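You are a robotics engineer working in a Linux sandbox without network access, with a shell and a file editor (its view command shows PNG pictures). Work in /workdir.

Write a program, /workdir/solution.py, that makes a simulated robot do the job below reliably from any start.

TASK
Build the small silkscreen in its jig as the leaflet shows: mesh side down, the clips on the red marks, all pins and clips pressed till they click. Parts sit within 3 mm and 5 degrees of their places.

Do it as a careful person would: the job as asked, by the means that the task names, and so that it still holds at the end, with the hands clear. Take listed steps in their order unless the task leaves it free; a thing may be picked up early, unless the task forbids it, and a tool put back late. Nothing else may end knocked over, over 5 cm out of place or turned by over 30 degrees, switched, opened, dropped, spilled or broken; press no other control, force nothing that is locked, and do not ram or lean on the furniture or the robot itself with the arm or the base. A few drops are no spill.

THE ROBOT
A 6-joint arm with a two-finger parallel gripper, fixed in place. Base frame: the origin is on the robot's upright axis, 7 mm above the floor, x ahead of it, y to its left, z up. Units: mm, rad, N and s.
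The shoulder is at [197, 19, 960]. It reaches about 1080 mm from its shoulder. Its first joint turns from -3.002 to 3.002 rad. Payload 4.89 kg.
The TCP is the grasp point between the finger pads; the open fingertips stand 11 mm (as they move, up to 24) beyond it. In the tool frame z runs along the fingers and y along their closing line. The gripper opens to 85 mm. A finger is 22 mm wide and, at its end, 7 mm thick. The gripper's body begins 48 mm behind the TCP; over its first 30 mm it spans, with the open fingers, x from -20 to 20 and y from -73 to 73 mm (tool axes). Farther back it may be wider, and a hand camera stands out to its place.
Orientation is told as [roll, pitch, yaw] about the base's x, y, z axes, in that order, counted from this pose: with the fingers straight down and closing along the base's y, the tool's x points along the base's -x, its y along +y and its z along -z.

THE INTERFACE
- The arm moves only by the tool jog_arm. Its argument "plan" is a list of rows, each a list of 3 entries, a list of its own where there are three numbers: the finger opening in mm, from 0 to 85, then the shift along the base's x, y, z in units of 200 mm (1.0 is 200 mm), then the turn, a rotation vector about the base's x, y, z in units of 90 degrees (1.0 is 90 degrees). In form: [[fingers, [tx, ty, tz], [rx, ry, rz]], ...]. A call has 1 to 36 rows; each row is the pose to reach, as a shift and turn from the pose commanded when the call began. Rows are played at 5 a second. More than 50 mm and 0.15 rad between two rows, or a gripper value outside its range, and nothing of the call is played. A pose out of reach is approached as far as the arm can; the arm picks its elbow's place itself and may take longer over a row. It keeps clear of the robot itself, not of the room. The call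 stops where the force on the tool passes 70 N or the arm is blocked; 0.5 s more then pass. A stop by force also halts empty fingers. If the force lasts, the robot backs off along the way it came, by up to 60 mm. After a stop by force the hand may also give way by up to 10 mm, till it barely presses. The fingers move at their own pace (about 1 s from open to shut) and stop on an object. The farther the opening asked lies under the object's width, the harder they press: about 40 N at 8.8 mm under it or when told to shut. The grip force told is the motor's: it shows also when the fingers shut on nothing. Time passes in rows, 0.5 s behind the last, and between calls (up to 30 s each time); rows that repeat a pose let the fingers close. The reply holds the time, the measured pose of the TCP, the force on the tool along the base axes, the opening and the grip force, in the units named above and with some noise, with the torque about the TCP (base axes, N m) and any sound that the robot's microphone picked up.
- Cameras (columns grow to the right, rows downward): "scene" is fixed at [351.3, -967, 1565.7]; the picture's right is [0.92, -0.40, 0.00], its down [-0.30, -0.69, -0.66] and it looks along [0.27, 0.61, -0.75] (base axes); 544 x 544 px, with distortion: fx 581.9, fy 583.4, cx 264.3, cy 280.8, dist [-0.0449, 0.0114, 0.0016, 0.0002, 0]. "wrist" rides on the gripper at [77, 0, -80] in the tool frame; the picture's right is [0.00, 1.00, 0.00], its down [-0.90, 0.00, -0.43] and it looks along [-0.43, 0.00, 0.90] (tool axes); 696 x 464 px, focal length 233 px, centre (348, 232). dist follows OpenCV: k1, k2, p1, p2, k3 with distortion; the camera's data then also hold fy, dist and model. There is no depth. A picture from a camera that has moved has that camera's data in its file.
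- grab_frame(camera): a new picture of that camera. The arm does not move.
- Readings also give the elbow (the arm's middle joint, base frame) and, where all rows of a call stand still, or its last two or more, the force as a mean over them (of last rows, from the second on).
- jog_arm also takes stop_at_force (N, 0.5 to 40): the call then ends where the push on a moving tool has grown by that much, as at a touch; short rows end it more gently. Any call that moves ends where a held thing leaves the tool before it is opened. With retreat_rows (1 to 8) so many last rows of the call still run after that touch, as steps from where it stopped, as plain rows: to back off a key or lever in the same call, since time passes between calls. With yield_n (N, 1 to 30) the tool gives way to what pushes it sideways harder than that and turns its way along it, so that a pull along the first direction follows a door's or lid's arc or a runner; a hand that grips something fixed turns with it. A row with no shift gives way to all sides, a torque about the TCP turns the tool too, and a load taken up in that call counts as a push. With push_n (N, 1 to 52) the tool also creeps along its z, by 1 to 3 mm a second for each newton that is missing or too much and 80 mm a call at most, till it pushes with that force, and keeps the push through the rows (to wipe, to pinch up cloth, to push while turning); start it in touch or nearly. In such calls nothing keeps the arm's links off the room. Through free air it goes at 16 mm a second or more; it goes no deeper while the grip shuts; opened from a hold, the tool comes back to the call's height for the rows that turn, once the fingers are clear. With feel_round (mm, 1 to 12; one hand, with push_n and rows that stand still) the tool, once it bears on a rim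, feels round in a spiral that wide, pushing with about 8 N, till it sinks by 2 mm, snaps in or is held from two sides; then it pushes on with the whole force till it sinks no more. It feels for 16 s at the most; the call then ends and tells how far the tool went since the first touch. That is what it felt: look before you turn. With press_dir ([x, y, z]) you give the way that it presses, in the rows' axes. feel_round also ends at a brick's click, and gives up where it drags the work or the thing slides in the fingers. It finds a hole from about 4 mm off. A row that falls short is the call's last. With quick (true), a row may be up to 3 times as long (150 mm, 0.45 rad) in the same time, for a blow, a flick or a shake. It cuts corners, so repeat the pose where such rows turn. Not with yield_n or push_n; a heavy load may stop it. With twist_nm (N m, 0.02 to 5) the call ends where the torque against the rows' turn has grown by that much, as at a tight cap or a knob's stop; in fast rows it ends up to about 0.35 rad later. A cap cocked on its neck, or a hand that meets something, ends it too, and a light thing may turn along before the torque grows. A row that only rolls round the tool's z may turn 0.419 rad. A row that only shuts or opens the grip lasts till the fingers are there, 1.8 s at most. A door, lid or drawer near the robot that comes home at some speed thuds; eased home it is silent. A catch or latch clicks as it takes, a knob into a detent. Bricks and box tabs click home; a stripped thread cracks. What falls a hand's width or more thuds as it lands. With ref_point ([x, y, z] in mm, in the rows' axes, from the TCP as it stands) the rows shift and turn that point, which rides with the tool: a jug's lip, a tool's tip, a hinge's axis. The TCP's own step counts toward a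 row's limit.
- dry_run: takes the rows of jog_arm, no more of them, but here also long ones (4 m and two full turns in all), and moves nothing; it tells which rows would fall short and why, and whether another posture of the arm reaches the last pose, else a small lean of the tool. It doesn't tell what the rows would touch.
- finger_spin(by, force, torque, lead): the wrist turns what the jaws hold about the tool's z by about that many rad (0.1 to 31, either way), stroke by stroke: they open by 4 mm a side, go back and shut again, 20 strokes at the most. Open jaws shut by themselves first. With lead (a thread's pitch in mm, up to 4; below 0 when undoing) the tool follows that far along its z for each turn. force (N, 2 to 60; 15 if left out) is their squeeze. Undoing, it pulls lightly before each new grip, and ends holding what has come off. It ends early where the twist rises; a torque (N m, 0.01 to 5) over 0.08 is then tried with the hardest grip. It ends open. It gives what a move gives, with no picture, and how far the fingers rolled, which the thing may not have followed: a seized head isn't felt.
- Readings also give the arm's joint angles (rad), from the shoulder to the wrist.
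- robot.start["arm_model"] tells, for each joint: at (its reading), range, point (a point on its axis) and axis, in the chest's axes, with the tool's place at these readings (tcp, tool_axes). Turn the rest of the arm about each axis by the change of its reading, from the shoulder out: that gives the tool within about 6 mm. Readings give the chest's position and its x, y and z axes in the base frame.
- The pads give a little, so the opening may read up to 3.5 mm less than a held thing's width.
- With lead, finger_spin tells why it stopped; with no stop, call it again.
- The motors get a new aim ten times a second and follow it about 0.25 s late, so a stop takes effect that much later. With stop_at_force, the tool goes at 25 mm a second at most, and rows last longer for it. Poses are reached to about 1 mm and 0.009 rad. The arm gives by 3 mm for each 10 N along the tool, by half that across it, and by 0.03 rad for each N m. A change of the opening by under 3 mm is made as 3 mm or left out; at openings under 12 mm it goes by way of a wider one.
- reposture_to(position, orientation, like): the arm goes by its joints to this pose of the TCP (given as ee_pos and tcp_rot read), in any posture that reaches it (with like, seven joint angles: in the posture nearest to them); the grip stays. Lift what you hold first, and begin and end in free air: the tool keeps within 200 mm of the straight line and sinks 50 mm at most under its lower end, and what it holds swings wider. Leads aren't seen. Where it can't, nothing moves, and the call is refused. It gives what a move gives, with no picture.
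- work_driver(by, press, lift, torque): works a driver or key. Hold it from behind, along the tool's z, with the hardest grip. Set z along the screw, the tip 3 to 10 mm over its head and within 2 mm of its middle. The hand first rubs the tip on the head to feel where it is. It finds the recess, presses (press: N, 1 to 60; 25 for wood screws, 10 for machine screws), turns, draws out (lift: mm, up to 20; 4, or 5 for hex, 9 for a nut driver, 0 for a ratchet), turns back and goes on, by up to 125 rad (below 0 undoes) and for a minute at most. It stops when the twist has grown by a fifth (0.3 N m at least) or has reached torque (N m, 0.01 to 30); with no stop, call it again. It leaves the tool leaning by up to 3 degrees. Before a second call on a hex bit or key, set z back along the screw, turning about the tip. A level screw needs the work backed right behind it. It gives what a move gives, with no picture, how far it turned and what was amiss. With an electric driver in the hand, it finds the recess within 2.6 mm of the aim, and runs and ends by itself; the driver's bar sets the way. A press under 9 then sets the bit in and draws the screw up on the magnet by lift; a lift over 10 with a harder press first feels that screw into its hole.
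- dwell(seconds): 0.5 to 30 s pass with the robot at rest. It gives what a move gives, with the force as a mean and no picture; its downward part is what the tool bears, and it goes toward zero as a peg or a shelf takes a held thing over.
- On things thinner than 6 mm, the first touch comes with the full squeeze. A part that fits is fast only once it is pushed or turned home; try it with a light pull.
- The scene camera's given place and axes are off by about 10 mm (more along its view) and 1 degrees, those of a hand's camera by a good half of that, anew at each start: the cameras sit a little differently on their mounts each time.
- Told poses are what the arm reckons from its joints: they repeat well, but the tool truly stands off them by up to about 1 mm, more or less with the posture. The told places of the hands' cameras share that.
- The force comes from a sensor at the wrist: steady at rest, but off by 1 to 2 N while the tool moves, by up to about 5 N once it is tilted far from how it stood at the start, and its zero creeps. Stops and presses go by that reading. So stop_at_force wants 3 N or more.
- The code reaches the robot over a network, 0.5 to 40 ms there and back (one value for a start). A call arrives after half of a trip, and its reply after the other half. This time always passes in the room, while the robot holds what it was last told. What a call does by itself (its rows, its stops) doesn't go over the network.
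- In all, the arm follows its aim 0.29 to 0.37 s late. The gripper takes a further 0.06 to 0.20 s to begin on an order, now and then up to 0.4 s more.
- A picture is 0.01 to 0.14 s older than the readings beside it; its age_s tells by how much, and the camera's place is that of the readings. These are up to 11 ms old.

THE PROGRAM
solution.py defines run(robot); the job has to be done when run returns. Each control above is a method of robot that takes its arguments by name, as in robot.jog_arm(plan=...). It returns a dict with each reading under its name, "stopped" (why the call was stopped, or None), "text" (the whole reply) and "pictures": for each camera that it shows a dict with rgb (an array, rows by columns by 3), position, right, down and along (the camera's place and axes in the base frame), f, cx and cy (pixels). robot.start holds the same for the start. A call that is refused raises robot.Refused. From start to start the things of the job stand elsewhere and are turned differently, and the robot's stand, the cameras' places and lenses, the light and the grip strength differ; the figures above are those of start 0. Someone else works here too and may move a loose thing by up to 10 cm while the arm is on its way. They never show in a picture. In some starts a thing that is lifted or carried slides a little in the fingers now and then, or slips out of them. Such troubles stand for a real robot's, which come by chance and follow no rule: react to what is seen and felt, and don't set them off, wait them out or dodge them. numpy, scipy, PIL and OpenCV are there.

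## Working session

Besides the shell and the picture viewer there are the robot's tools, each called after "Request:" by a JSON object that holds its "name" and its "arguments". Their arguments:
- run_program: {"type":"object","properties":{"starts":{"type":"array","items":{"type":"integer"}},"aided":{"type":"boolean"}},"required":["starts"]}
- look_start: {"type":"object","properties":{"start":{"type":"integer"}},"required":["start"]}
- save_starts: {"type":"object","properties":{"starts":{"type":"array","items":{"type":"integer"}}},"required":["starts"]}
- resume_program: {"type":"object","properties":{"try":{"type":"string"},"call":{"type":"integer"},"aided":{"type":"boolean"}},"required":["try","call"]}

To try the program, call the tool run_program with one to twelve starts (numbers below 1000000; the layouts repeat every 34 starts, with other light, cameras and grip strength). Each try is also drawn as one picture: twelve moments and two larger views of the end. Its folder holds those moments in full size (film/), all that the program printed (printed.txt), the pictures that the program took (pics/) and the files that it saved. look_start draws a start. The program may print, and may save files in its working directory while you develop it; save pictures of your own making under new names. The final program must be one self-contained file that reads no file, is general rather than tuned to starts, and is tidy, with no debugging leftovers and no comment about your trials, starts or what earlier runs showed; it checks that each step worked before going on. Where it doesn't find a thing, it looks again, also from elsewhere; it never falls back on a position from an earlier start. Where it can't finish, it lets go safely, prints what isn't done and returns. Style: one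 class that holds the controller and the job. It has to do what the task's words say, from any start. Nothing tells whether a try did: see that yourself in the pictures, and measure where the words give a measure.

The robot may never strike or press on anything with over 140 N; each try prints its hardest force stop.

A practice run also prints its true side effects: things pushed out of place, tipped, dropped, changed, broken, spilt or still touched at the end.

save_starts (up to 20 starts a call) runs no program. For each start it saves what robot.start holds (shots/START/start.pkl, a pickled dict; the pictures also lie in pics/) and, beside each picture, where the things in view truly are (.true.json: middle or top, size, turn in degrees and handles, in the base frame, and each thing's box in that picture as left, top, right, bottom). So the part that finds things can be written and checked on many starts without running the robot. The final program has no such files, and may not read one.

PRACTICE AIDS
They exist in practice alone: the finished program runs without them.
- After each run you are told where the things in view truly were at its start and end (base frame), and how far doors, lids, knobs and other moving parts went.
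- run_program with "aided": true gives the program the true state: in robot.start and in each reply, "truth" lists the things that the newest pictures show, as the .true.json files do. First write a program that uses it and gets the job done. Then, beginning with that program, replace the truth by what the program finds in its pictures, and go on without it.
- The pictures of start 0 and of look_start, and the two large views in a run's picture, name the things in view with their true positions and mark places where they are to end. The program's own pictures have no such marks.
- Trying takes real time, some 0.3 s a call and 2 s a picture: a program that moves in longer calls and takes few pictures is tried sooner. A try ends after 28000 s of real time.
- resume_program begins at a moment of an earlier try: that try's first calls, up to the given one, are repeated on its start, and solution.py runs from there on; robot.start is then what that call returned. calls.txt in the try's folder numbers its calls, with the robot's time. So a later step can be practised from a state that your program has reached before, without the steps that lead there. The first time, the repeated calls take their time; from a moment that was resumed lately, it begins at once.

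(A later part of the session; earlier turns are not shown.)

```bash
cd /workdir && sed -n 520,1040p solution.py
```

```text
    for radius in radii:
        matrix, vector = map(sum, zip(*[evidence(view, item, radius, blockers) for view in views]))
        change = np.linalg.solve(matrix[:6, :6] + prior, vector[:6] - prior @ difference(item.pose, start))
        item.pose = nudged(item.pose, change)


def support(item, views, blockers=NO_BOXES, unseen=1.0):
    """How well a thing's visible edges, its length and both its ends alike, lie on edges in the views (0 to 1).

    unseen is what an end counts for that doesn't show.
    """
    seen = [found for found in (trace(view, item, 1.5, blockers) for view in views) if found]
    if not seen:
        return 0.0
    edges, strength, miss, straight = (np.concatenate([getattr(found, key) for found in seen])
                                       for key in ("edges", "strength", "miss", "straight"))
    leeway = 1.2 if item.kind == "pin" else 0.9  # a round part's outline is less crisp
    hits = strength * np.exp(-(miss / leeway) ** 2)
    if item.kind == "pin":
        shaft = edges[:, 0, 2] < -0.1
        shares = [1.3 * (hits * straight)[part].sum() / (part.sum() + 1) for part in (shaft, ~shaft) if part.sum() > 3]
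        return float(np.sqrt(shares[0] * shares[-1])) if shares else 0.0
    group = np.sign(edges[:, 0, 0]) * (abs(edges[:, 1, 0]) < 0.99)
    shares = [hits[group == value].mean() if (group == value).sum() >= 6 else unseen for value in (-1, 0, 1)]
    return float((hits.mean() + min(shares) * (len(hits) > 15)) / 2)


# ---- Finding parts ----

def resting(kind, turn):
    """A part turned by a rotation vector, standing on the ground with its middle over the origin."""
    points = SHAPES[kind].edges[:, 0] @ rot(turn).T
    low, high = points.min(axis=0), points.max(axis=0)
    return pose(np.r_[-(low + high)[:2] / 2 * (kind != "pin"), -low[2]], turn)


# A lying pin rests on its tip, balances on its head's side, or leans on something.
PIN_TILTS = (1.326, 1.6, 1.86)
PIN_LYING, PIN_STANDING = resting("pin", PIN_TILTS[0] * Y), resting("pin", np.pi * Y)
RESTS = {kind: [resting(kind, np.pi * turn) for turn in (0 * X, X / 2, X, Y / 2)[:count]]
         for kind, count in (("panel", 1), ("long bar", 3), ("short bar", 3), ("clip", 4))}
RESTS["pin"] = [PIN_LYING, PIN_STANDING]

# Where a thing shows its colour, and its bounds of lightness, redness and yellowness against the jig's board.
COLOURS = {"jig": ([(x, y, 0) for x in (-60, -20, 20, 60) for y in (-40, 0, 40)], None, None),
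           "long bar": ([(x, 0, 12) for x in range(-50, 51, 20)], (-0.3, -0.25, -1), (1, 0.2, 1)),
           "short bar": ([(x, 0, 12) for x in range(-50, 51, 20)], (-0.9, -0.05, -1), (0.15, 0.45, 1)),
           "panel": ([(x, y, 1) for x in (-40, 0, 40) for y in (-20, 20)], (-1, -0.4, 0.07), (1, 0.1, 2)),
           "clip": ([(x, y, 13.5) for x in (-10, 0, 10) for y in (-5, 5)], (-2, 0.3, -2), (1, 2, 1)),
           "pin": ([(x, y, 5.5) for x, y in 3 * np.array(CORNERS)], (-1.9, -0.29, -0.75), (-0.52, -0.06, -0.1))}
# The same bounds for a pin's shaft against its head: lighter, but of the same grey.
SHAFT_COLOUR = (0.5, -0.05, -0.04), (3, 0.05, 0.17)


def plan_maps(views, frame, xs, ys, blockers=NO_BOXES):
    """Edge directions (as doubled angles) and log colours on a level plane, averaged over the views."""
    edges, colours, total, height = 0.0, 0.0, 1e-6, frame[2, 3] + 4
    bodies = [np.maximum(corners, (-np.inf, -np.inf, height))
              for corners in corners_of(blockers) if corners[:, 2].max() > height]
    for view in views:
        image, valid = rectify(view, view.tones, uncovered(view, bodies) + np.float32(0.003) * view.free, frame, xs, ys)
        eye = apply(inverse(frame), view.camera[:3, 3])
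        square = (xs - eye[0]) ** 2 + (ys[:, None] - eye[1]) ** 2 + eye[2] ** 2
        weight = (cv2.erode(valid, np.ones((3, 3))) * (eye[2] * 250 / square) ** 2.5).astype(np.float32)[..., None]
        right, up = cv2.Sobel(image, -1, 1, 0, scale=0.25), cv2.Sobel(image, -1, 0, 1, scale=0.25)
        xx, xy, yy = ((a * b).sum(axis=2) for a, b in ((right, right), (right, up), (up, up)))
        edges = edges + weight * np.dstack([xx - yy, 2 * xy]) / (xx + yy + 0.8)[..., None]
        colours = colours + weight * np.log(np.maximum(image @ UNMIX, 3) ** 2)
        total = total + weight
    edges = cv2.GaussianBlur(edges / (total + 0.01), (0, 0), 0.7)
    return SimpleNamespace(edges=edges, colours=colours / total, xs=xs, ys=ys)


def plan_area(views, middle, reach):
    """A patch of the bench to search in some views, with room for its maps at each height."""
    xs, ys = (np.arange(at - half, at + half, 1.5) for at, half in zip(middle, reach))
    return SimpleNamespace(views=views, xs=xs, ys=ys, maps={})


def spot_leaflet(maps):
    """The best match for the foot of a leaflet, a long step from dark to white."""
    light, step = maps.colours.min(axis=2), maps.xs[1] - maps.xs[0]
    best = (-np.inf, None)
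    for angle in range(-30, 31):
        turn = cv2.getRotationMatrix2D((light.shape[1] / 2, light.shape[0] / 2), angle, 1.0)
        level = cv2.blur(cv2.warpAffine(light, turn, light.shape[::-1], borderMode=cv2.BORDER_REPLICATE), (1, 3))
        score = cv2.blur(np.tanh(2 * (level[4:] - level[:-4])), (int(420 / step), 1), borderType=cv2.BORDER_CONSTANT)
        row, column = np.unravel_index(score.argmax(), score.shape)
        if score[row, column] > best[0]:
            x, y = cv2.invertAffineTransform(turn) @ (column, row + 2, 1) * step + (maps.xs[0], maps.ys[0])
            best = (score[row, column], pose((x, y, 0), Z * np.radians(angle)))
    return best


def stencils(kind):
    """For each way that a part can rest, the edge samples that show from above and the height where they lie."""
    if kind == "pin":
        outlines = [(PIN_LYING, pin_outline(apply(inverse(PIN_LYING), 300 * Z + X)), 7),
                    (PIN_STANDING, np.array(ring(0, 0, 0, 3.5)), 24), (PIN_STANDING, np.array(ring(0, 0, 0, 8)), 7)]
    else:
        outlines, edges = [], SHAPES[kind].edges
        for rest in RESTS[kind]:
            heights = apply(rest, edges[:, 0])[:, 2]
            on_top = (edges[:, 2] @ rest[2, :3] > 0.9) & (heights > heights.max() - 1)
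            outlines.append((rest, edges[on_top], heights.max()))
    return [SimpleNamespace(kind=kind, rest=rest, height=height, points=apply(rest, edges[:, 0]),
                            tangents=edges[:, 1] @ rest[:3, :3].T) for rest, edges, height in outlines]


def pin_shading(maps, yaw):
    """How much each cell looks like a bright shaft with a dark head lying toward yaw."""
    light, step = maps.colours.mean(axis=2), maps.xs[1] - maps.xs[0]

    def at(x, y, blur):
        shift = np.c_[np.eye(2), -(rot(Z * yaw) @ (x, y, 0))[:2] / step]
        smooth = cv2.GaussianBlur(light, (0, 0), blur / step)
        return cv2.warpAffine(smooth, shift, light.shape[::-1], borderMode=cv2.BORDER_REPLICATE)

    head, shaft = at(6, 0, 2.5), np.minimum(at(-6, 0, 1.2), at(-11, 0, 1.2))
    around = sum(np.clip(at(x, y, 1.5) - head, -0.3, 0.3) for x, y in ((6, 12), (6, -12), (16, 0)))
    return np.clip((shaft - head) / 0.5, 0, 1) * np.clip(0.5 + around / 1.2, 0, 1)


def hues(colours):
    """Lightness, redness and yellowness from log colours."""
    return colours @ np.array([[1 / 3, 1, 0], [1 / 3, -1, 1], [1 / 3, 0, -1]])


def colour_match(relative, low, high):
    """How well a difference of hues keeps within its bounds (0.2 to 1)."""
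    excess = (relative - np.clip(relative, low, high)) / (0.2, 0.07, 0.09)
    return 0.2 + 0.8 * np.nan_to_num(np.exp(-(excess ** 2).sum(axis=-1)))


def candidates(maps, stencil, board):
    """Likely places (x, y, yaw) for a stencil on the maps of a plane, the best first."""
    kind, rest, points, tangents = stencil.kind, stencil.rest, stencil.points, stencil.tangents
    step, reach = maps.xs[1] - maps.xs[0], np.linalg.norm(points[:, :2], axis=1).max()
    half = int(reach / step) + 2
    padded = cv2.copyMakeBorder(maps.edges, half, half, half, half, cv2.BORDER_CONSTANT)
    period = np.pi if abs(rest[2, 2]) > 0.9 else 2 * np.pi
    best, best_yaw = np.zeros((2,) + maps.edges.shape[:2], np.float32)
    for yaw in np.linspace(0, period, int(period * reach / 3.6), endpoint=False):
        cells = np.round(points @ rot(Z * yaw).T / step).astype(int) + half
        doubled = 2 * (np.arctan2(tangents[:, 1], tangents[:, 0]) + yaw)
        kernel = np.zeros((2 * half + 1, 2 * half + 1, 2), np.float32)
        np.add.at(kernel, (cells[:, 1], cells[:, 0]), -np.c_[np.cos(doubled), np.sin(doubled)] / len(points))
        score = cv2.matchTemplate(padded, kernel, cv2.TM_CCORR) * (pin_shading(maps, yaw) if rest is PIN_LYING else 1)
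        best_yaw[score > best] = yaw
        best = np.maximum(best, score)
    found = []
    for row, column in zip(*np.nonzero((best >= cv2.dilate(best, np.ones((9, 9)))) & (best > 0.05))):
        x, y, yaw = maps.xs[column], maps.ys[row], float(best_yaw[row, column])
        cells = apply(pose(turn=Z * yaw) @ rest, COLOURS[kind][0])[:, :2] / step + (column, row)
        colour = colour_match(hues(sample(maps.colours, cells)) - board, *COLOURS[kind][1:]).mean()
        found.append((best[row, column] * colour, x, y, yaw))
    return [entry[1:] for entry in sorted(found, reverse=True)]


def dropped(item, obstacles):
    """A level part once it has sunk onto the obstacles, tilted as they make it."""
    middle, points, height = middle_of(item), [], 1e5
    for *axes, centre, half in bulk([item]):
        grid = itertools.product(*[np.linspace(-reach, reach, int(reach / 3) + 2) for reach in half])
        points += list(centre + np.array(list(grid)) @ axes)
    points = np.array(points)
    rise = np.maximum((1 - first_hit(middle + height * Z, points, obstacles)) * height, -100)
    rows = np.c_[(points - middle)[:, :2], np.ones(len(points))]
    slope_x, slope_y, lift = linprog(Z, -rows, -rise, bounds=[(-0.6, 0.6), (-0.6, 0.6), (None, None)]).x
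    return thing(item.kind, pose(middle + lift * Z, np.arctan((slope_y, -slope_x, 0))) @ shifted(item.pose, -middle))


def unsunk(item, obstacles):
    """A part's pose, raised if its lowest point would lie a little inside an obstacle."""
    lowest = min(points_of(item), key=lambda point: point[2])
    return shifted(item.pose, 6 * max(0.0, 1 - first_hit(lowest + 6 * Z, lowest[None], obstacles)[0]) * Z)


def nearest(views, item, count):
    """The views that see a thing best."""
    middle = item.pose[None, :3, 3]

    def distance(view):
        return norm(view.camera[:3, 3] - middle) + 150 * (sample(view.free, project(view, middle))[0] == 0)

    return sorted(views, key=distance)[:count]


def tint(item, points, views, blockers):
    """The hues at points in a thing's frame; NaN if they can't be seen."""
    points, found = apply(item.pose, points), []
    for view in views:
        pixels = project(view, points)
        seen = (sample(view.free, pixels) > 0) & (first_hit(view.camera[:3, 3], points, blockers) >= 1)
        found += list(np.log(sample(view.rgb, pixels)[seen] + 5))
    return hues(np.median(found, axis=0)) if found else np.full(3, np.nan)


def in_hole(item):
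    """Whether this is a pin with its head up, as it can only stand in a hole."""
    return item.kind == "pin" and item.pose[2, 2] > 0.9


def merit(item, views, blockers, board):
    """How sure it is, by edges, by colour and by the room that other things leave, that a part is there (0 to 1)."""
    colour = tint(item, COLOURS[item.kind][0], views, blockers)
    sure = support(item, views, blockers, 0.0) * colour_match(colour - board, *COLOURS[item.kind][1:])
    if in_hole(item):
        return float(sure)
    gap = gaps(bulk([item]), blockers).min()
    if item.kind == "pin":
        shaft = tint(item, [(0, 0, z) for z in (-7, -10, -13)], views, blockers)
        leans_on_nothing = -0.7 < item.pose[2, 2] < -0.1 and gap > 3
        sure *= colour_match(shaft - colour, *SHAFT_COLOUR) * (0.7 if leans_on_nothing else 1)
    return float(sure * np.clip((gap + 6) / 3.5, 0, 1))


def unrolled(pin, tilt):
    """A pin's pose at a tilt, with no turn about its own axis."""
    return pose(pin[:3, 3], Z * heading(pin, 2)) @ pose(turn=tilt * Y)


def tilted(pin, tilt):
    """A lying pin's pose with its head where it is, at another tilt."""
    out = pose(turn=Z * heading(pin, 2)) @ resting("pin", tilt * Y)
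    ground = apply(pin, SHAPES["pin"].edges[:, 0])[:, 2].min()
    return shifted(out, (apply(pin, 5.5 * Z) - apply(out, 5.5 * Z)) * (1, 1, 0) + ground * Z)


def variants(item):
    """A part's pose and the poses that it is easily mistaken for."""
    if item.kind == "pin":
        return [tilted(item.pose, tilt) for tilt in PIN_TILTS] if abs(item.pose[2, 2]) < 0.7 else [item.pose]
    if item.kind == "panel":
        return [item.pose] + [item.pose @ pose(s * 6 * axis) for s in SIGNS for axis in (X, Y)]
    poses = [item.pose, item.pose @ pose(SHAPES[item.kind].edges[:, 0, 2].max() * Z, np.pi * X)]
    if item.askew and item.kind.endswith("bar"):
        poses += [shifted(poses[1], s * 10 * Z) for s in SIGNS]
        poses += [nudged(item.pose, np.r_[0, 0, 0, s * 0.1 * np.cross(Z, item.pose[:3, 0])]) for s in SIGNS]
    return poses


def settle(item, views, blockers, board, slack):
    """Fits a part that lies flat or askew to the views, from each of its variants, and rates it."""
    lying = item.kind == "pin" and abs(item.pose[2, 2]) < 0.7
    tries = [thing(item.kind, start) for start in variants(item)]
    for other in tries:
        tilt = 0.15 if item.askew else 0.06 if lying else 0.01
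        radii = [radius for radius in (9, 7, 5, 4, 3, 3, 2, 2, 1.5) if radius <= slack + 1 + 3 * item.askew]
        fit(other, views, (slack, slack, 4.0 if item.askew else 0.5, tilt, tilt, 0.2), radii, blockers)
        if lying:
            other.pose = unrolled(other.pose, np.arccos(other.pose[2, 2]))
        other.merit = merit(other, views, blockers, board)
    best = max(tries, key=lambda other: other.merit)
    item.pose, item.merit = best.pose, best.merit


# ---- Grasps ----

def pinches(item):
    """Where a part can be pinched: point and closing line in its frame, width, the pads' depth under it, cost."""
    if item.kind == "pin":
        up = item.pose[2, :3]
        depth = 8 * norm(up[:2]) + 5.5 * abs(up[2]) - 1.6
        all_round = [rot(Z * angle) @ X for angle in np.arange(6) * np.pi / 6]
        lines = all_round if abs(up[2]) > 0.9 else [unit(np.cross(up, Z))]
        if up[2] < -0.9:
            return [(-8 * Z, line, 8.0, 6.0, 0.0) for line in lines]
        return [(6.5 * Z, line, 16.0, depth + up[2] - less, less / 2) for line in lines for less in (0, 2)]
    if item.kind == "clip":
        holds = [(0, X, 36.2), (14, Y, 24.0), (-14, Y, 24.0)] + [(0, Y, 24.0)] * int(item.pose[2, 2] > -0.7)
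        return [(np.array([x, 0, 7.5]), line, width, depth, 5.5 - depth + abs(x) / 10) for x, line, width in holds
                for depth in (5.0, 1.0) if x * item.pose[2, 0] > -5]
    if item.kind == "panel":
        holds = [((x, s * 54.15), Y, abs(x) / 40) for s in SIGNS for x in (0, -16, 16, -32, 32)]
        holds += [((s * 79.15, y), X, 1 + abs(y) / 20) for s in SIGNS for y in (0, -16, 16)]
        return [(np.r_[spot, 16], line, 6.1, 5.0, cost) for spot, line, cost in holds]
    line, width = (Y, 22.0) if abs(item.pose[2, 1]) < 0.7 else (Z, BAR_HEIGHT)
    return [(np.array([x, 0, 10]), line, width, depth, abs(x) / 40 + (6 - depth) / 6)
            for x in (0, -14, 14, -28, 28, -42, 42) for depth in (6.0, -2.0 if item.pose[2, 2] > 0.7 else -4.0)]


def grasps(item):
    """The ways to take a part as it lies, each with the tool's pose in the part's frame."""
    found, needs_righting = [], item.kind in SMALL and item.pose[2, 2] < 0.7
    leans = np.arange(-0.84, 0.85, 0.12) if needs_righting else (0.0, 0.2, -0.2, 0.4, -0.4, 0.6, -0.6)
    for (point, line, width, depth, cost), lean, flip in itertools.product(pinches(item), leans, SIGNS):
        line = flip * item.pose[:3, :3] @ line
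        if abs(line[2]) < 0.5:
            along = rot(line * lean) @ unit(line * line[2] - Z)
            axes = np.c_[np.cross(line, along), line, along]
            sine, cosine = abs(np.sin(lean)), np.cos(lean)
            aside = np.clip(11 - (depth - 5 * cosine) / max(sine, 1e-6), 0, 6) * (lean != 0)
            inside = (depth - (11 - aside) * sine) / cosine
            spot = np.array([-np.sign(axes[2, 0]) * aside, 0, fingertip(width) - inside])
            tool = pose(apply(item.pose, point) - axes @ spot, axes)
            cost += item.kind == "pin" and axes[:, 0] @ item.pose[:3, 2] > 0
            found.append(SimpleNamespace(tool=inverse(item.pose) @ tool, width=width, exact=True, cost=cost))
    return found


def rough_grasps(item):
    """Pinches from any side that hold a part well enough to fetch it out of a tight or far spot."""
    points, found = points_of(item), []
    middle, ground = points.mean(axis=0), points[:, 2].min()
    leans = [lean for lean in np.arange(0, 1.0, 0.14)
             if posture(tool_pose(middle + 20 * Z, 0, lean * outward(middle))).stretch < FULL_STRETCH]
    yaws = np.arange(24) * np.pi / 12
    for yaw, lean, aside, lift in itertools.product(yaws, leans[:4], range(-21, 22, 3), (1.6, 5.0)):
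        tool = tool_pose(middle, yaw, lean * outward(middle))
        local = (points - middle) @ tool[:3, :3]
        between_pads = local[abs(local[:, 0] - aside) < 12, 1]
        if len(between_pads) < 10 or np.ptp(between_pads) > 50:
            continue
        width, centre = np.ptp(between_pads), (between_pads.min() + between_pads.max()) / 2
        tips = apply(tool, [(aside + s * 11, centre + t * (width / 2 + 12), fingertip(width)) for s, t in CORNERS])
        shift = np.array([aside, centre, (ground + lift - tips[:, 2].min()) / tool[2, 2]])
        local = local - shift
        margin = np.minimum(11 - abs(local[:, 0]), fingertip(width) + 1 - local[:, 2])
        left, right = ((margin > 2.5) & (s * local[:, 1] > width / 2 - 0.7) for s in SIGNS)
        if left.any() and right.any():
            skew = np.linalg.norm(local[left, None, ::2] - local[right, ::2], axis=2).min() / width
            if skew < 0.5:
                cost = 1.0 + 4 * skew + max(0.0, 5 - min(margin[left].max(), margin[right].max())) / 2
                tool = inverse(item.pose) @ tool @ pose(shift)
                found.append(SimpleNamespace(tool=tool, width=width, exact=False, cost=cost))
    return found


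def strokes(item, push):
    """Strokes of the shut fingertips that move a part along push: from behind it, or rolling it by its top."""
    points, found = points_of(item), []
    middle, top = points.mean(axis=0), points[points[:, 2] > points[:, 2].max() - 1].mean(axis=0)
    in_the_way = abs((points - middle) @ np.cross(Z, push)) < 14
    behind = (((points - middle) @ push)[in_the_way].min(initial=0) - 17) * push
    skid = 12 * abs(push @ item.pose[:3, 2]) if item.kind == "pin" else 6.0
    for turn, lean in itertools.product(range(16), (0, 0.2, 0.4, 0.55, 0.7)):
        yaw = np.arctan2(push[1], push[0]) + turn * np.pi / 8
        tool = tool_pose(middle, yaw, lean * outward(middle)) @ pose(-fingertip(0) * Z)
        if turn % 4 == 0:
            rise = points[:, 2].min() + 2 - corners_of(moved(tool, hand_boxes(6)[:2]))[..., 2].min()
            found.append(SimpleNamespace(start=shifted(tool, behind + rise * Z), way=45 * push, drags=False, cost=0.0))
        for x, y in itertools.product((0, 6, -6), (0, 3.5, -3.5)) if item.kind in SMALL and lean < 0.3 else []:
            lead = tool[:3, :3] @ (x, y, 0)
            start, cost = shifted(tool, top - middle + lead), 3 + skid + (norm(lead) + lead @ push / 2) / 5
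            found.append(SimpleNamespace(start=start, way=22 * push, drags=True, cost=cost))
    return found


def twins(kind, place):
    """The poses in which a part looks the same as at place."""
    angles = np.linspace(0, 2 * np.pi, 24 if kind == "pin" else 2, endpoint=False)
    return [place @ pose(turn=Z * angle) for angle in angles]


class Builder:
    """The controller and the job. A step that doesn't work out raises RuntimeError."""

    def __init__(self, robot):
        self.robot, self.clicks = robot, 0
        self.read(robot.start)
        self.aim, self.opening = self.tool, 85.0
        self.mount = np.eye(4)
        self.jig = self.rack = self.board = self.held = self.grip = None
        self.leaflets, self.loose, self.built, self.doubted = [], [], [], []
        self.chance = np.random.default_rng(0)
        self.setbacks = 0

    # ---- Moving ----

    def read(self, reply):
        self.reply = reply
        self.tool = pose(reply["ee_pos"], Rotation.from_euler("xyz", reply["tcp_rot"]).as_matrix() @ DOWN)
        self.force = np.array(reply.get("mean force", reply["wrist_force"]), float)
        self.width = reply["width"]
        self.listen(reply)

    def listen(self, reply):
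        self.clicks += "snap" in reply.get("text", "").partition("heard")[2]
        return reply

    def play(self, poses, **options):
        """Runs through the poses, one a row. False if the arm was stopped or fell short."""
        while poses:
            turns = np.cumsum([norm(rotvec(b @ inverse(a))) for a, b in zip([self.aim] + poses, poses[:36])])
            count = int((turns < 2.9).sum())
            twists = [difference(row, self.aim) for row in poses[:count]]
            plan = [[float(self.opening), (twist[:3] / 200).tolist(), (twist[3:] / (np.pi / 2)).tolist()]
                    for twist in twists]
            self.read(self.robot.jog_arm(plan=plan, **options))
            self.aim, poses = poses[count - 1], poses[count:]
            off = difference(self.tool, self.aim)
            short = "out of reach" in self.reply["text"] or (norm(off[:3]) > 12 + norm(self.force) and not poses)
            if self.reply["stopped"] or short or "yield_n" in options:
                self.aim = self.tool
                return False
        return True

    def go(self, *goals, step=47.0, **options):
        """Moves straight from goal to goal and comes to rest."""
        poses = [row for a, b in zip((self.aim,) + goals, goals) for row in between(a, b, step)]
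        arrived = self.play(poses + poses[-1:], **options)
        if arrived and norm(self.force) < 2.5:
            off, slack = difference(self.tool, self.aim), np.repeat([0.75, 0.0065], 3)
            self.aim = nudged(self.aim, off - np.clip(off, -slack, slack))
        return arrived

    def set_fingers(self, opening):
        self.opening = opening
        self.play([self.aim] * 2)

    def at_jig(self, x, y, z=0.0, yaw=0.0):
        return self.jig.pose @ pose((x, y, z), Z * yaw)

    def bench(self):
        return self.jig.pose[2, 3] - BOARD

    def things(self, *without):
        known = [self.jig, self.rack] + self.loose + self.built
        return [item for item in known if all(item is not other for other in without)]

    def forget(self, item):
        self.loose = [other for other in self.loose if other is not item]
        self.built = [other for other in self.built if other is not item]

    def vacancies(self, kind):
        """The numbers of the places that still wait for a part of this kind."""
        taken = [item.slot for item in self.built if item.kind == kind]
        return [slot for slot in range(len(PLACES[kind])) if slot not in taken]

    def obstacles(self, *without):
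        """Boxes for all that stands in the way, but for the things named; the last one is the bench."""
        table = moved(self.jig.pose, [box((-2000, 2000), (-340, 900), (-300, -BOARD))])
        return np.concatenate([bulk(self.things(*without)), self.leaflets, table])

    def room(self, tool, obstacles, load=True):
        """How far arm, hand and what it holds stay from the obstacles; very low if out of reach."""
        if not posture(tool).feasible:
            return -100.0
        boxes = [moved(tool, hand_boxes(max(self.opening, self.width))), arm_boxes(tool)]
        if self.held and load:
            boxes.append(moved(tool @ self.grip, SHAPES[self.held.kind].boxes))
        return gaps(np.concatenate(boxes), obstacles).min()

    def travel(self, goal, opening=None):
        """Goes to a pose in free air by the lowest way that keeps clear of everything."""
        obstacles, start = self.obstacles(), self.aim
        obstacles[-1, 3] += 10 * Z
        self.opening = self.opening if opening is None else opening
        need = min(14.0, self.room(start, obstacles) - 1.5, self.room(goal, obstacles) - 1.5)
        front = self.at_jig(0, -130)[:3, 3]

        def raised(tool, height, inward):
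            return shifted(tool, height * Z + inward * unit((front - tool[:3, 3]) * (1, 1, 0)))

        ways = [[goal]] + [[raised(start, *lift), raised(goal, *lift), goal]
                           for lift in ((25, 0), (50, 15), (90, 40), (60, 120), (140, 90))]
        halfway = tool_pose(front + 190 * Z, (lean_and_yaw(start)[1] + lean_and_yaw(goal)[1]) / 2)
        ways += [[raised(start, *lift), halfway, raised(goal, *lift), goal] for lift in ((40, 10), (90, 60))]
        best = (-np.inf, None)
        for way in ways:
            room = min(self.room(row, obstacles) for a, b in zip([start] + way, way) for row in between(a, b, 25.0))
            best = max(best, (room, way), key=lambda entry: entry[0])
            if room >= need:
                break
        if best[0] < min(need, 2.0):
            raise RuntimeError("no free way")
        if not self.go(*best[1]):
            raise RuntimeError("stopped on the way")

    # ---- Looking ----

    def snap(self):
        picture = self.listen(self.robot.grab_frame(camera="wrist"))["pictures"]["wrist"]
        return make_view(picture, self.tool, self.width, self.mount)

    def look_at(self, point, distance, yaws, lean=np.zeros(3), slant=0.14):
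        """Takes a picture of a point, leaning outward as far as the reach asks for."""
        obstacles, now = self.obstacles(), lean_and_yaw(self.aim)[1]
        stand_off = pose((slant * distance - 76, 0, 80 - distance))
        for extra in np.arange(0, 1.0, 0.14):
            tools = [tool_pose(point, yaw, lean + extra * outward(point)) @ stand_off for yaw in yaws]
            tools = [tool for tool in tools if self.room(tool, obstacles) > 15]
            if tools:
                self.travel(min(tools, key=lambda tool: abs(lean_and_yaw(tool)[1] - now)))
                return self.snap()
        return None

    def settle_on(self, place):
        """Takes a place for the jig with its pin rack. Until the leaflet is seen, all behind the jig is avoided."""
        self.jig = thing("jig", place)
        self.rack = thing("rack", self.at_jig(*RACK_AT, -BOARD))
        self.leaflets = [leaflet_box(self.at_jig(0, 130, -BOARD), 900)]

    def find_jig(self):
        """Spots the jig with the scene camera and pins it down with the hand's camera."""
        picture, home = self.robot.start["pictures"]["scene"], self.aim
        for swing in (0.7, -0.7, 1.3, -1.3, 0.0):
            score, place = spot_jig(make_view(picture), (BENCH_GUESS + 15) * Z, 1100, 4.0)
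            if score > 0.1:
                self.settle_on(shifted(place, -5 * Z))
                view = self.look_at(self.at_jig(0, -15)[:3, 3], 290, [heading(place) + np.pi / 2])
                found = view and max((spot_jig(view, place[:3, 3] + rise * Z, 220, 2.5) for rise in (-14, 0, 14)),
                                     key=lambda entry: entry[0])
                if found and found[0] > 0.05:
                    self.jig.pose = shifted(found[1], -8 * Z)
                    fit(self.jig, [view], (8, 8, 15, 0.015, 0.015, 0.05), (9, 8, 6, 5, 4, 3, 2, 1.5))
                    if support(self.jig, [view]) > 0.45:
                        self.settle_on(pose(self.jig.pose[:3, 3], Z * heading(self.jig.pose)))
                        return view
                self.travel(home)
            aside = pose(60 * X) @ pose(turn=Z * swing) @ pose(-60 * X) @ shifted(home, 60 * Z)
            if posture(aside).feasible:
                self.go(aside, stop_at_force=15)
            picture = self.robot.grab_frame(camera="scene")["pictures"]["scene"]
        raise RuntimeError("the jig was not found")

    def reseat(self, views, mount, place):
        """Takes a new seat of the camera on the hand, and a new place of the jig."""
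        self.mount, self.jig.pose = mount, place
        for view in views:
```

```bash
cd /workdir && sed -n 1040,1340p solution.py
```

```text
        for view in views:
            view.camera = view.told @ mount

    def adjust(self, views, radii, height_spread):
        """Fits the jig's place and the camera's seat together; tells how well each view then agrees."""
        spread = np.array([20, 20, height_spread, 1e-5, 1e-5, 0.1, 6, 6, 12, 0.015, 0.015, 0.015])
        start = self.jig.pose
        for radius in radii:
            matrix, vector = map(sum, zip(*[evidence(view, self.jig, radius, NO_BOXES) for view in views]))
            gone = np.r_[difference(self.jig.pose, start), difference(self.mount, np.eye(4))]
            change = np.linalg.solve(matrix + np.diag(spread ** -2), vector - gone * spread ** -2)
            self.reseat(views, self.mount @ pose(change[6:9], change[9:]), nudged(self.jig.pose, change[:6]))
        return [support(self.jig, [view]) for view in views]

    def align(self, views):
        """Adjusts from several guesses at the camera's seat, and keeps the best outcome."""
        mount, place, tries = self.mount, self.jig.pose, []
        for offset in itertools.product((0, 6, -6), (0, 6, -6), [0]):
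            self.reseat(views, shifted(mount, offset), shifted(place, views[0].told[:3, :3] @ offset))
            tries.append((sum(self.adjust(views, (14, 12, 9, 7, 5, 3, 2), 20)), self.mount, self.jig.pose))
        self.reseat(views, *max(tries, key=lambda entry: entry[0])[1:])

    def calibrate(self, first):
        """Learns the camera's seat from views of the jig all round, and the jig's height by touch."""
        views = [first]
        for turn, distance, lean in ((0.8, 200, 0.0), (2.2, 180, 0.0), (-0.8, 190, 0.3), (-2.2, 170, 0.0)):
            yaw = posture(first.tool).swing + turn
            view = self.look_at(self.at_jig(0, -10)[:3, 3], distance, [yaw], lean * self.jig.pose[:3, 0])
            if view:
                views.append(view)
                self.align(views)
        for x in (0, -55, 55):
            touch = tool_pose(self.at_jig(x, -30, fingertip(0) - PAD_GIVE)[:3, 3], lean_and_yaw(self.aim)[1])
            self.travel(shifted(touch, 30 * Z), 0.0)
            self.set_fingers(0.0)
            touched = not self.go(shifted(touch, -20 * Z), step=4.0, stop_at_force=4)
            rise = self.tool[2, 3] - touch[2, 3]
            self.go(shifted(self.aim, 50 * Z))
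            if touched and abs(rise) < 12:
                self.reseat(views, shifted(self.mount, rise * first.told[2, :3]), shifted(self.jig.pose, rise * Z))
                if min(self.adjust(views, (4, 3, 2, 1.5, 1.5), 0.01)) > 0.4:
                    self.settle_on(self.jig.pose)
                    return views
        raise RuntimeError("the jig could not be measured")

    def survey(self, spots, distance=270):
        """Pictures of the bench from above some spots, given in the jig's frame."""
        self.opening = 85.0
        yaw = heading(self.jig.pose) + np.pi / 2
        views = [self.look_at(self.at_jig(x, y, -BOARD)[:3, 3], distance, [yaw]) for x, y in spots]
        return [view for view in views if view]

    def guesses(self, kind, area, thorough):
        """Rated guesses where a part lies: the usual way on the bench, or also turned over or on other things."""
        known, blockers, found = self.obstacles(), bulk(self.things()), []
        for level, stencil in itertools.product(LEVELS, stencils(kind)) if thorough else [(0.0, stencils(kind)[0])]:
            height = 3.5 * round((level + stencil.height) / 3.5)
            if height not in area.maps:
                area.maps[height] = plan_maps(area.views, self.at_jig(0, 0, height - BOARD), area.xs, area.ys, blockers)
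            flips = (0, np.pi) if abs(stencil.rest[2, 2]) < 0.1 else (0,)
            items = (thing(kind, self.at_jig(x, y, level - BOARD, yaw + flip) @ stencil.rest)
                     for x, y, yaw in candidates(area.maps[height], stencil, self.board) for flip in flips)
            if thorough and kind not in SMALL:
                items = (dropped(item, known) for item in items)
            items = (item for item in items
                     if gaps(bulk([item])[:1], known).min() > -5 and gaps(bulk([item]), known).min() < 4)
            for item in itertools.islice(items, 24 if stencil.rest is PIN_LYING and not level else 8):
                item.askew = level > 0 or norm(item.pose[2, :3] - stencil.rest[2, :3]) > 0.03
                settle(item, nearest(area.views, item, 4), blockers, self.board, 3)
                x, y, _ = apply(inverse(self.jig.pose), item.pose[:3, 3])
                doubts = (abs(x) > 345 or y > 150) + sum(norm(item.pose[:3, 3] - spot) < 8 for spot in self.doubted)
                item.merit *= 0.7 ** doubts
                found.append(item)
        return sorted(filter(self.is_new, found), key=lambda item: -item.merit)

    def is_new(self, item):
        """Whether a guess is none of the parts that are known already."""
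        return all(norm(middle_of(item) - middle_of(other)) > 12 for other in self.things() if other.kind == item.kind)

    def find(self, views):
        """Looks in the views for the parts that are missing: first for the plain cases, then for the rest."""
        area = plan_area(views, (20, -35), (420, 260))
        for thorough, kind in itertools.product((False, True), RESTS):
            for item in self.guesses(kind, area, thorough) if self.missing(kind) else []:
                wanted = item.merit > (LIKELY if thorough else SURE)[kind] and self.missing(kind)
                if wanted and self.is_new(item) and gaps(bulk([item]), bulk(self.loose)).min() > -4:
                    self.loose.append(item)

    def missing(self, kind):
        return len(self.vacancies(kind)) > sum(item.kind == kind for item in self.loose)

    def first_look(self):
        """Measures the jig, the leaflet and the parts."""
        close = self.calibrate(self.find_jig())
        views, ground = self.survey(SURVEY, 245), self.at_jig(0, 0, -BOARD)
        self.adjust(close + views, (2, 1.5, 1.5), 0.01)
        self.settle_on(self.jig.pose)
        self.board = tint(self.jig, COLOURS["jig"][0], views, NO_BOXES)
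        score, foot = spot_leaflet(plan_maps(views, ground, np.arange(-470, 470, 1.5), np.arange(40, 290, 1.5)))
        if score > 0.5:
            next_door = [leaflet_box(self.at_jig(x, 105, -BOARD), 300) for x in (640, -760)]
            self.leaflets = [leaflet_box(ground @ foot)] + next_door
        self.find(views)

    def check_jig(self):
        """Looks whether the parts that aren't fast yet still sit in the jig, and whether a pin stands in a hole."""
        fast = {"long bar": "pin", "short bar": "pin", "panel": "clip"}
        for item in self.built[::-1]:
            if item.kind in fast and len(self.vacancies(fast[item.kind])) == 4 and not self.seated(item):
                self.forget(item)
        for slot in [] if self.vacancies("long bar") or self.vacancies("short bar") else self.vacancies("pin"):
            tries = [thing("pin", shifted(self.place_of("pin", slot), rise * Z)) for rise in (0, 6, 11, 15)]
            views = self.close_ups(tries[1])
            for pin in tries:
                pin.askew, pin.slot = True, slot
                settle(pin, views, bulk(self.things()), self.board, 2)
            pin = max(tries, key=lambda pin: pin.merit * in_hole(pin))
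            if in_hole(pin) and pin.merit > SURE["pin"]:
                self.loose.append(pin)

    def look_again(self):
        """Looks the bench over anew, from other spots each time, and closely where the hand is."""
        here = apply(inverse(self.jig.pose), self.tool[:3, 3])[:2]
        spots = [here + offset for offset in ((-45, -35), (45, -35), (45, 35), (-45, 35))]
        views = self.survey(spots, 190) + self.survey(np.array(SURVEY) + self.chance.uniform(-25, 25, 2), 245)
        self.loose = []
        self.find(views)
        built = len(self.built)
        self.check_jig()
        if len(self.built) < built:
            self.find(views)

    # ---- Planning ----

    def strain(self, tool, width, obstacles, spares=(16, 10, 6)):
        """The cost of having the hand at a pose round something of that width, and the opening that fits there."""
        lean = 1 + tool[2, 2]
        arm = lean < 0.55 and posture(tool)
        in_reach = arm and arm.feasible and posture(shifted(tool, HOVER * Z)).feasible
        if not in_reach or gaps(arm_boxes(tool), obstacles).min() < 10:
            return np.inf, width
        best = (np.inf, width)
        for spare in spares:
            boxes = moved(tool, np.concatenate([hand_boxes(width)[:2], hand_boxes(width + spare)]))
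            free = gaps(boxes, obstacles) - np.repeat([0, 1, 5], [4, 10, 3])
            if free.min() > 0.6 - 0.3 * self.setbacks:
                near = min(free[4:].min(), gaps(boxes[:4], obstacles[:-1]).min())
                best = min(best, ((16 - spare) / 12 + max(0.0, 4 - near) ** 2 / 6, width + spare))
                if near > 3:
                    break
        awkward = lean + 12 * lean ** 2 + max(0.0, abs(arm.roll) - 2.4) + max(0.0, arm.stretch - 780) / 30
        return best[0] + awkward, best[1]

    def plan(self, item, options, goals):
        """The cheapest of some grasps of a part with which it can be let go at one of the goals."""
        obstacles, best = self.obstacles(item), SimpleNamespace(cost=np.inf)
        for grasp in options:
            cost, grasp.opening = self.strain(item.pose @ grasp.tool, grasp.width, obstacles)
            grasp.cost += cost + self.chance.uniform(0, min(self.setbacks + max(item.fetched - 1, 0), 4) / 2)
        for grasp, goal in itertools.product(sorted(options, key=lambda grasp: grasp.cost), goals):
            if grasp.cost + goal.cost < best.cost - 0.05:
                cost, release = self.strain(goal.pose @ grasp.tool, grasp.width, obstacles)
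                if grasp.cost + goal.cost + cost < best.cost:
                    best = SimpleNamespace(cost=grasp.cost + goal.cost + cost, grasp=grasp, goal=goal, release=release)
        return best

    def place_of(self, kind, slot):
        """Where a part belongs, going by the parts that it has to fit."""
        place = self.jig.pose @ PLACES[kind][slot]
        bars = [bar for bar in self.built if bar.kind.endswith("bar")]
        if kind == "pin":
            holes = [apply(bar.pose, (x, 0, BAR_HEIGHT)) for bar in bars if bar.kind == "short bar" for x in (-69, 69)]
            return shifted(place, (min(holes, key=lambda hole: norm(hole - place[:3, 3])) - place[:3, 3]) * (1, 1, 0))
        if kind.endswith("bar"):
            return shifted(place, 0.45 * unit(place[:3, 3] - self.jig.pose[:3, 3]))
        return self.frame() @ PLACES[kind][slot]

    def frame(self):
        """The jig's frame, shifted and turned to where the four bars lie in it."""
        bars = [bar for bar in self.built if bar.kind.endswith("bar")]
        offsets = [apply(inverse(self.jig.pose), bar.pose[:3, 3]) - PLACES[bar.kind][bar.slot][:3, 3] for bar in bars]
        turns = np.array([heading(bar.pose) - heading(self.jig.pose @ PLACES[bar.kind][bar.slot]) for bar in bars])
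        return self.at_jig(*np.mean(offsets, axis=0)[:2], 0.0, np.mean(wrap(2 * turns) / 2))

    def slot_under(self, item):
        """The free place into which a bar or the panel has fallen, if any."""
        highest = 4.0 if item.kind == "panel" else 1.5
        for slot in [] if item.kind in SMALL else self.vacancies(item.kind):
            offs = [difference(item.pose, twin) for twin in twins(item.kind, self.place_of(item.kind, slot))]
            if any(norm(off[:2]) < 2.5 and off[2] < highest and norm(off[3:]) < 0.07 for off in offs):
                return slot
        return None

    def goals(self, kind):
        """The poses in which a part can be let go at a free place, or a little over it."""
        return [SimpleNamespace(pose=shifted(twin, (LET_GO[kind] + lift) * Z), slot=slot, lift=lift, cost=lift / 2)
                for lift in (0, 3) for slot in self.vacancies(kind) for twin in twins(kind, self.place_of(kind, slot))]

    def clearings(self, item):
        """Costs and frames of free spots, on the bench or the jig's board, where a part would be easy to take."""
        pin, obstacles = item.kind == "pin", self.obstacles(item)
        half = np.maximum(abs(SHAPES[item.kind].edges[:, 0, :2]).max(axis=0), 18)
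        footprint = [box((-half[0], half[0]), (-half[1], half[1]), (0, 2))]
        spots = apply(self.jig.pose, [(x, y, -BOARD) for x in range(-280, 281, 15) for y in range(-195, 61, 15)])
        turns = (0, 0.6, -0.6, 1.2, -1.2) if item.kind in SMALL else np.arange(-6, 6) * np.pi / 12
        frames = [pose(spot, Z * (np.arctan2(-spot[1], -spot[0]) + turn)) for spot in spots for turn in turns]
        frames = np.array(frames + [self.jig.pose])
        prints, spots = np.concatenate([moved(frame, footprint) for frame in frames]), frames[:, :3, 3]
        on_board = gaps(prints[-1:], obstacles[1:-1], 50.0) - 200 * (item.kind in SMALL)
        free = np.r_[gaps(prints[:-1], obstacles[:-1], 50.0), on_board]
        x, y, _ = np.moveaxis(apply(inverse(self.jig.pose), corners_of(prints)), 2, 0)
        brink = np.maximum(-215 - y.min(axis=1), abs(x).max(axis=1) - 320)
        worth = free - abs(np.linalg.norm(spots[:, :2], axis=1) - 650) / 15 + np.minimum(y.mean(axis=1) + 150, 0) / 3
        tried = np.linalg.norm(spots - item.pose[:3, 3], axis=1) < 60 * (item.fetched > 1)
        worth[(free < 3) | (brink > 0) | tried] = -np.inf
        reach_in, found = [tool_pose((16, 0, 27), yaw, 0.84 * Y * pin) for yaw in (0, np.pi)], []
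        while len(found) < 20 and worth.max() > -np.inf:
            apart = np.linalg.norm(spots - spots[worth.argmax()], axis=1)
            for index in np.flatnonzero((apart < 1) & (worth > -np.inf)):
                costs = [min(self.strain(frames[index] @ pose(turn=Z * roll) @ tool, 16.0, obstacles)[0] + extra
                             for extra, tool in enumerate(reach_in)) for roll in (-0.35, 0, 0.35)]
                astray = 1 + frames[index, :2, 0] @ unit(spots[index, :2])
                found.append((astray / 2 - worth[index] / 20 + np.minimum(costs, 8).mean(), frames[index]))
            worth[apart < 70] = -np.inf
        found.sort(key=lambda entry: entry[0])
        return [(cost - found[0][0], frame) for cost, frame in found[:8]]

    def stages(self, item):
        """Poses in a clearing in which to let a part go: the right way up, tipping toward that, or as it lies."""
        pin, upright = item.kind == "pin", item.pose[2, 2]
        rests = list(RESTS[item.kind])
        if pin:
            rests += [resting(item.kind, tilt * Y) for tilt in PIN_TILTS[1:]]
        elif item.kind.endswith("bar"):
            rests += [resting(item.kind, s * (0.6 + side) * X) for s in SIGNS for side in (0, np.pi / 2)]
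        rests = [twin for rest in rests for twin in twins(item.kind, rest)
                 if twin[2, 2] > max(upright - 0.5, -0.6) and (not pin or abs(twin[2, 1]) < 0.01 or upright < -0.9)]
        if not item.fetched:
            height = item.pose[2, 3] - points_of(item)[:, 2].min()
            rests.append(pose(height * Z, rot(-Z * heading(item.pose, 2 * pin)) @ item.pose[:3, :3]))
        extras = [12 * int(1.3 - pin - rest[2, 2]) + pin * max(0.0, 0.7 - 3 * rest[2, 2]) for rest in rests]
        return [SimpleNamespace(pose=shifted(frame, lift * Z) @ rest, slot=None, lift=lift, cost=cost + lift / 3 + more)
                for cost, frame in self.clearings(item) for lift in (1, 4, 7) for rest, more in zip(rests, extras)]

    def best_stroke(self, item):
        """The stroke that best brings a part toward free room, if there is one."""
        others, obstacles, middle, best = self.obstacles(item), self.obstacles(), middle_of(item), (np.inf, None)
        walls = others[corners_of(others)[..., 2].max(axis=1) > points_of(item)[:, 2].min() + 2.5]
        for push in (rot(Z * angle) @ X for angle in np.arange(16) * np.pi / 8):
            free = [gaps(moved(pose(way * push), bulk([item])), walls).min() for way in (15, 30, 45)]
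            end = middle + 45 * push
            x, y, _ = apply(inverse(self.jig.pose), end)
            outcome = abs(norm(end[:2]) - 650) / 15 - free[-1] / 8 + max(0.0, -170 - y, abs(x) - 270) / 5
            for stroke in strokes(item, push) if min(free) > 0 else []:
                cost = outcome + stroke.cost + self.chance.uniform(0, 0.5)
                for way, around in ((0, others if stroke.drags else obstacles), (stroke.way, others)):
                    if cost < best[0]:
                        cost += self.strain(shifted(stroke.start, way), 0.0, around, (0,))[0]
                if cost < best[0]:
                    best = (cost, stroke)
        return best[1]

    def detour(self, item):
        """The best way for a part to a clearing."""
        stages = self.stages(item)
        way = self.plan(item, grasps(item), stages)
        if way.cost > 2.5:
            way = min(way, self.plan(item, rough_grasps(item), stages), key=lambda option: option.cost)
        way.cost += 5.0
        return way

    def choose(self, item):
        """The best way for a part: straight to a place, or to a spot where it can be taken better."""
        way = self.plan(item, grasps(item), self.goals(item.kind))
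        return way if way.cost < 6.0 + 3 * item.fetched else min(way, self.detour(item), key=lambda option: option.cost)

    # ---- Taking and placing ----

    def close_ups(self, item):
        """Two pictures of a part from opposite sides, or from wherever it can be seen."""
        pin, views = item.kind == "pin", []
        middle, side = apply(item.pose, (0, 0, 0 if pin else 10)), heading(item.pose, 2 * pin) + np.pi / 2
        side += np.pi * (abs(wrap(side - lean_and_yaw(self.aim)[1])) > np.pi / 2)
        distance, slant = (140, 0.42) if item.kind in SMALL else (190, 0.14)
        self.opening = 85.0
        for extra, turn in itertools.product((0, 60), (0, 1, 0.75, 0.25, -0.75, -0.25, 0.5, -0.5)):
            if len(views) < 2:
                views += filter(None, [self.look_at(middle, distance + extra, [side + np.pi * turn], slant=slant)])
        if not views:
            self.doubted.append(item.pose[:3, 3])
            raise RuntimeError(f"a {item.kind} can't be seen")
        return views

    def inspect(self, item):
        """Measures a loose part from close by, and looks round for it if it isn't there."""
        for _ in range(3):
            spot, views = item.pose[:3, 3], self.close_ups(item)
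            self.forget(item)
            settle(item, views, bulk(self.things()), self.board, 6)
            if item.merit < SURE[item.kind] + 0.1:
                x, y, _ = apply(inverse(self.jig.pose), spot)
```

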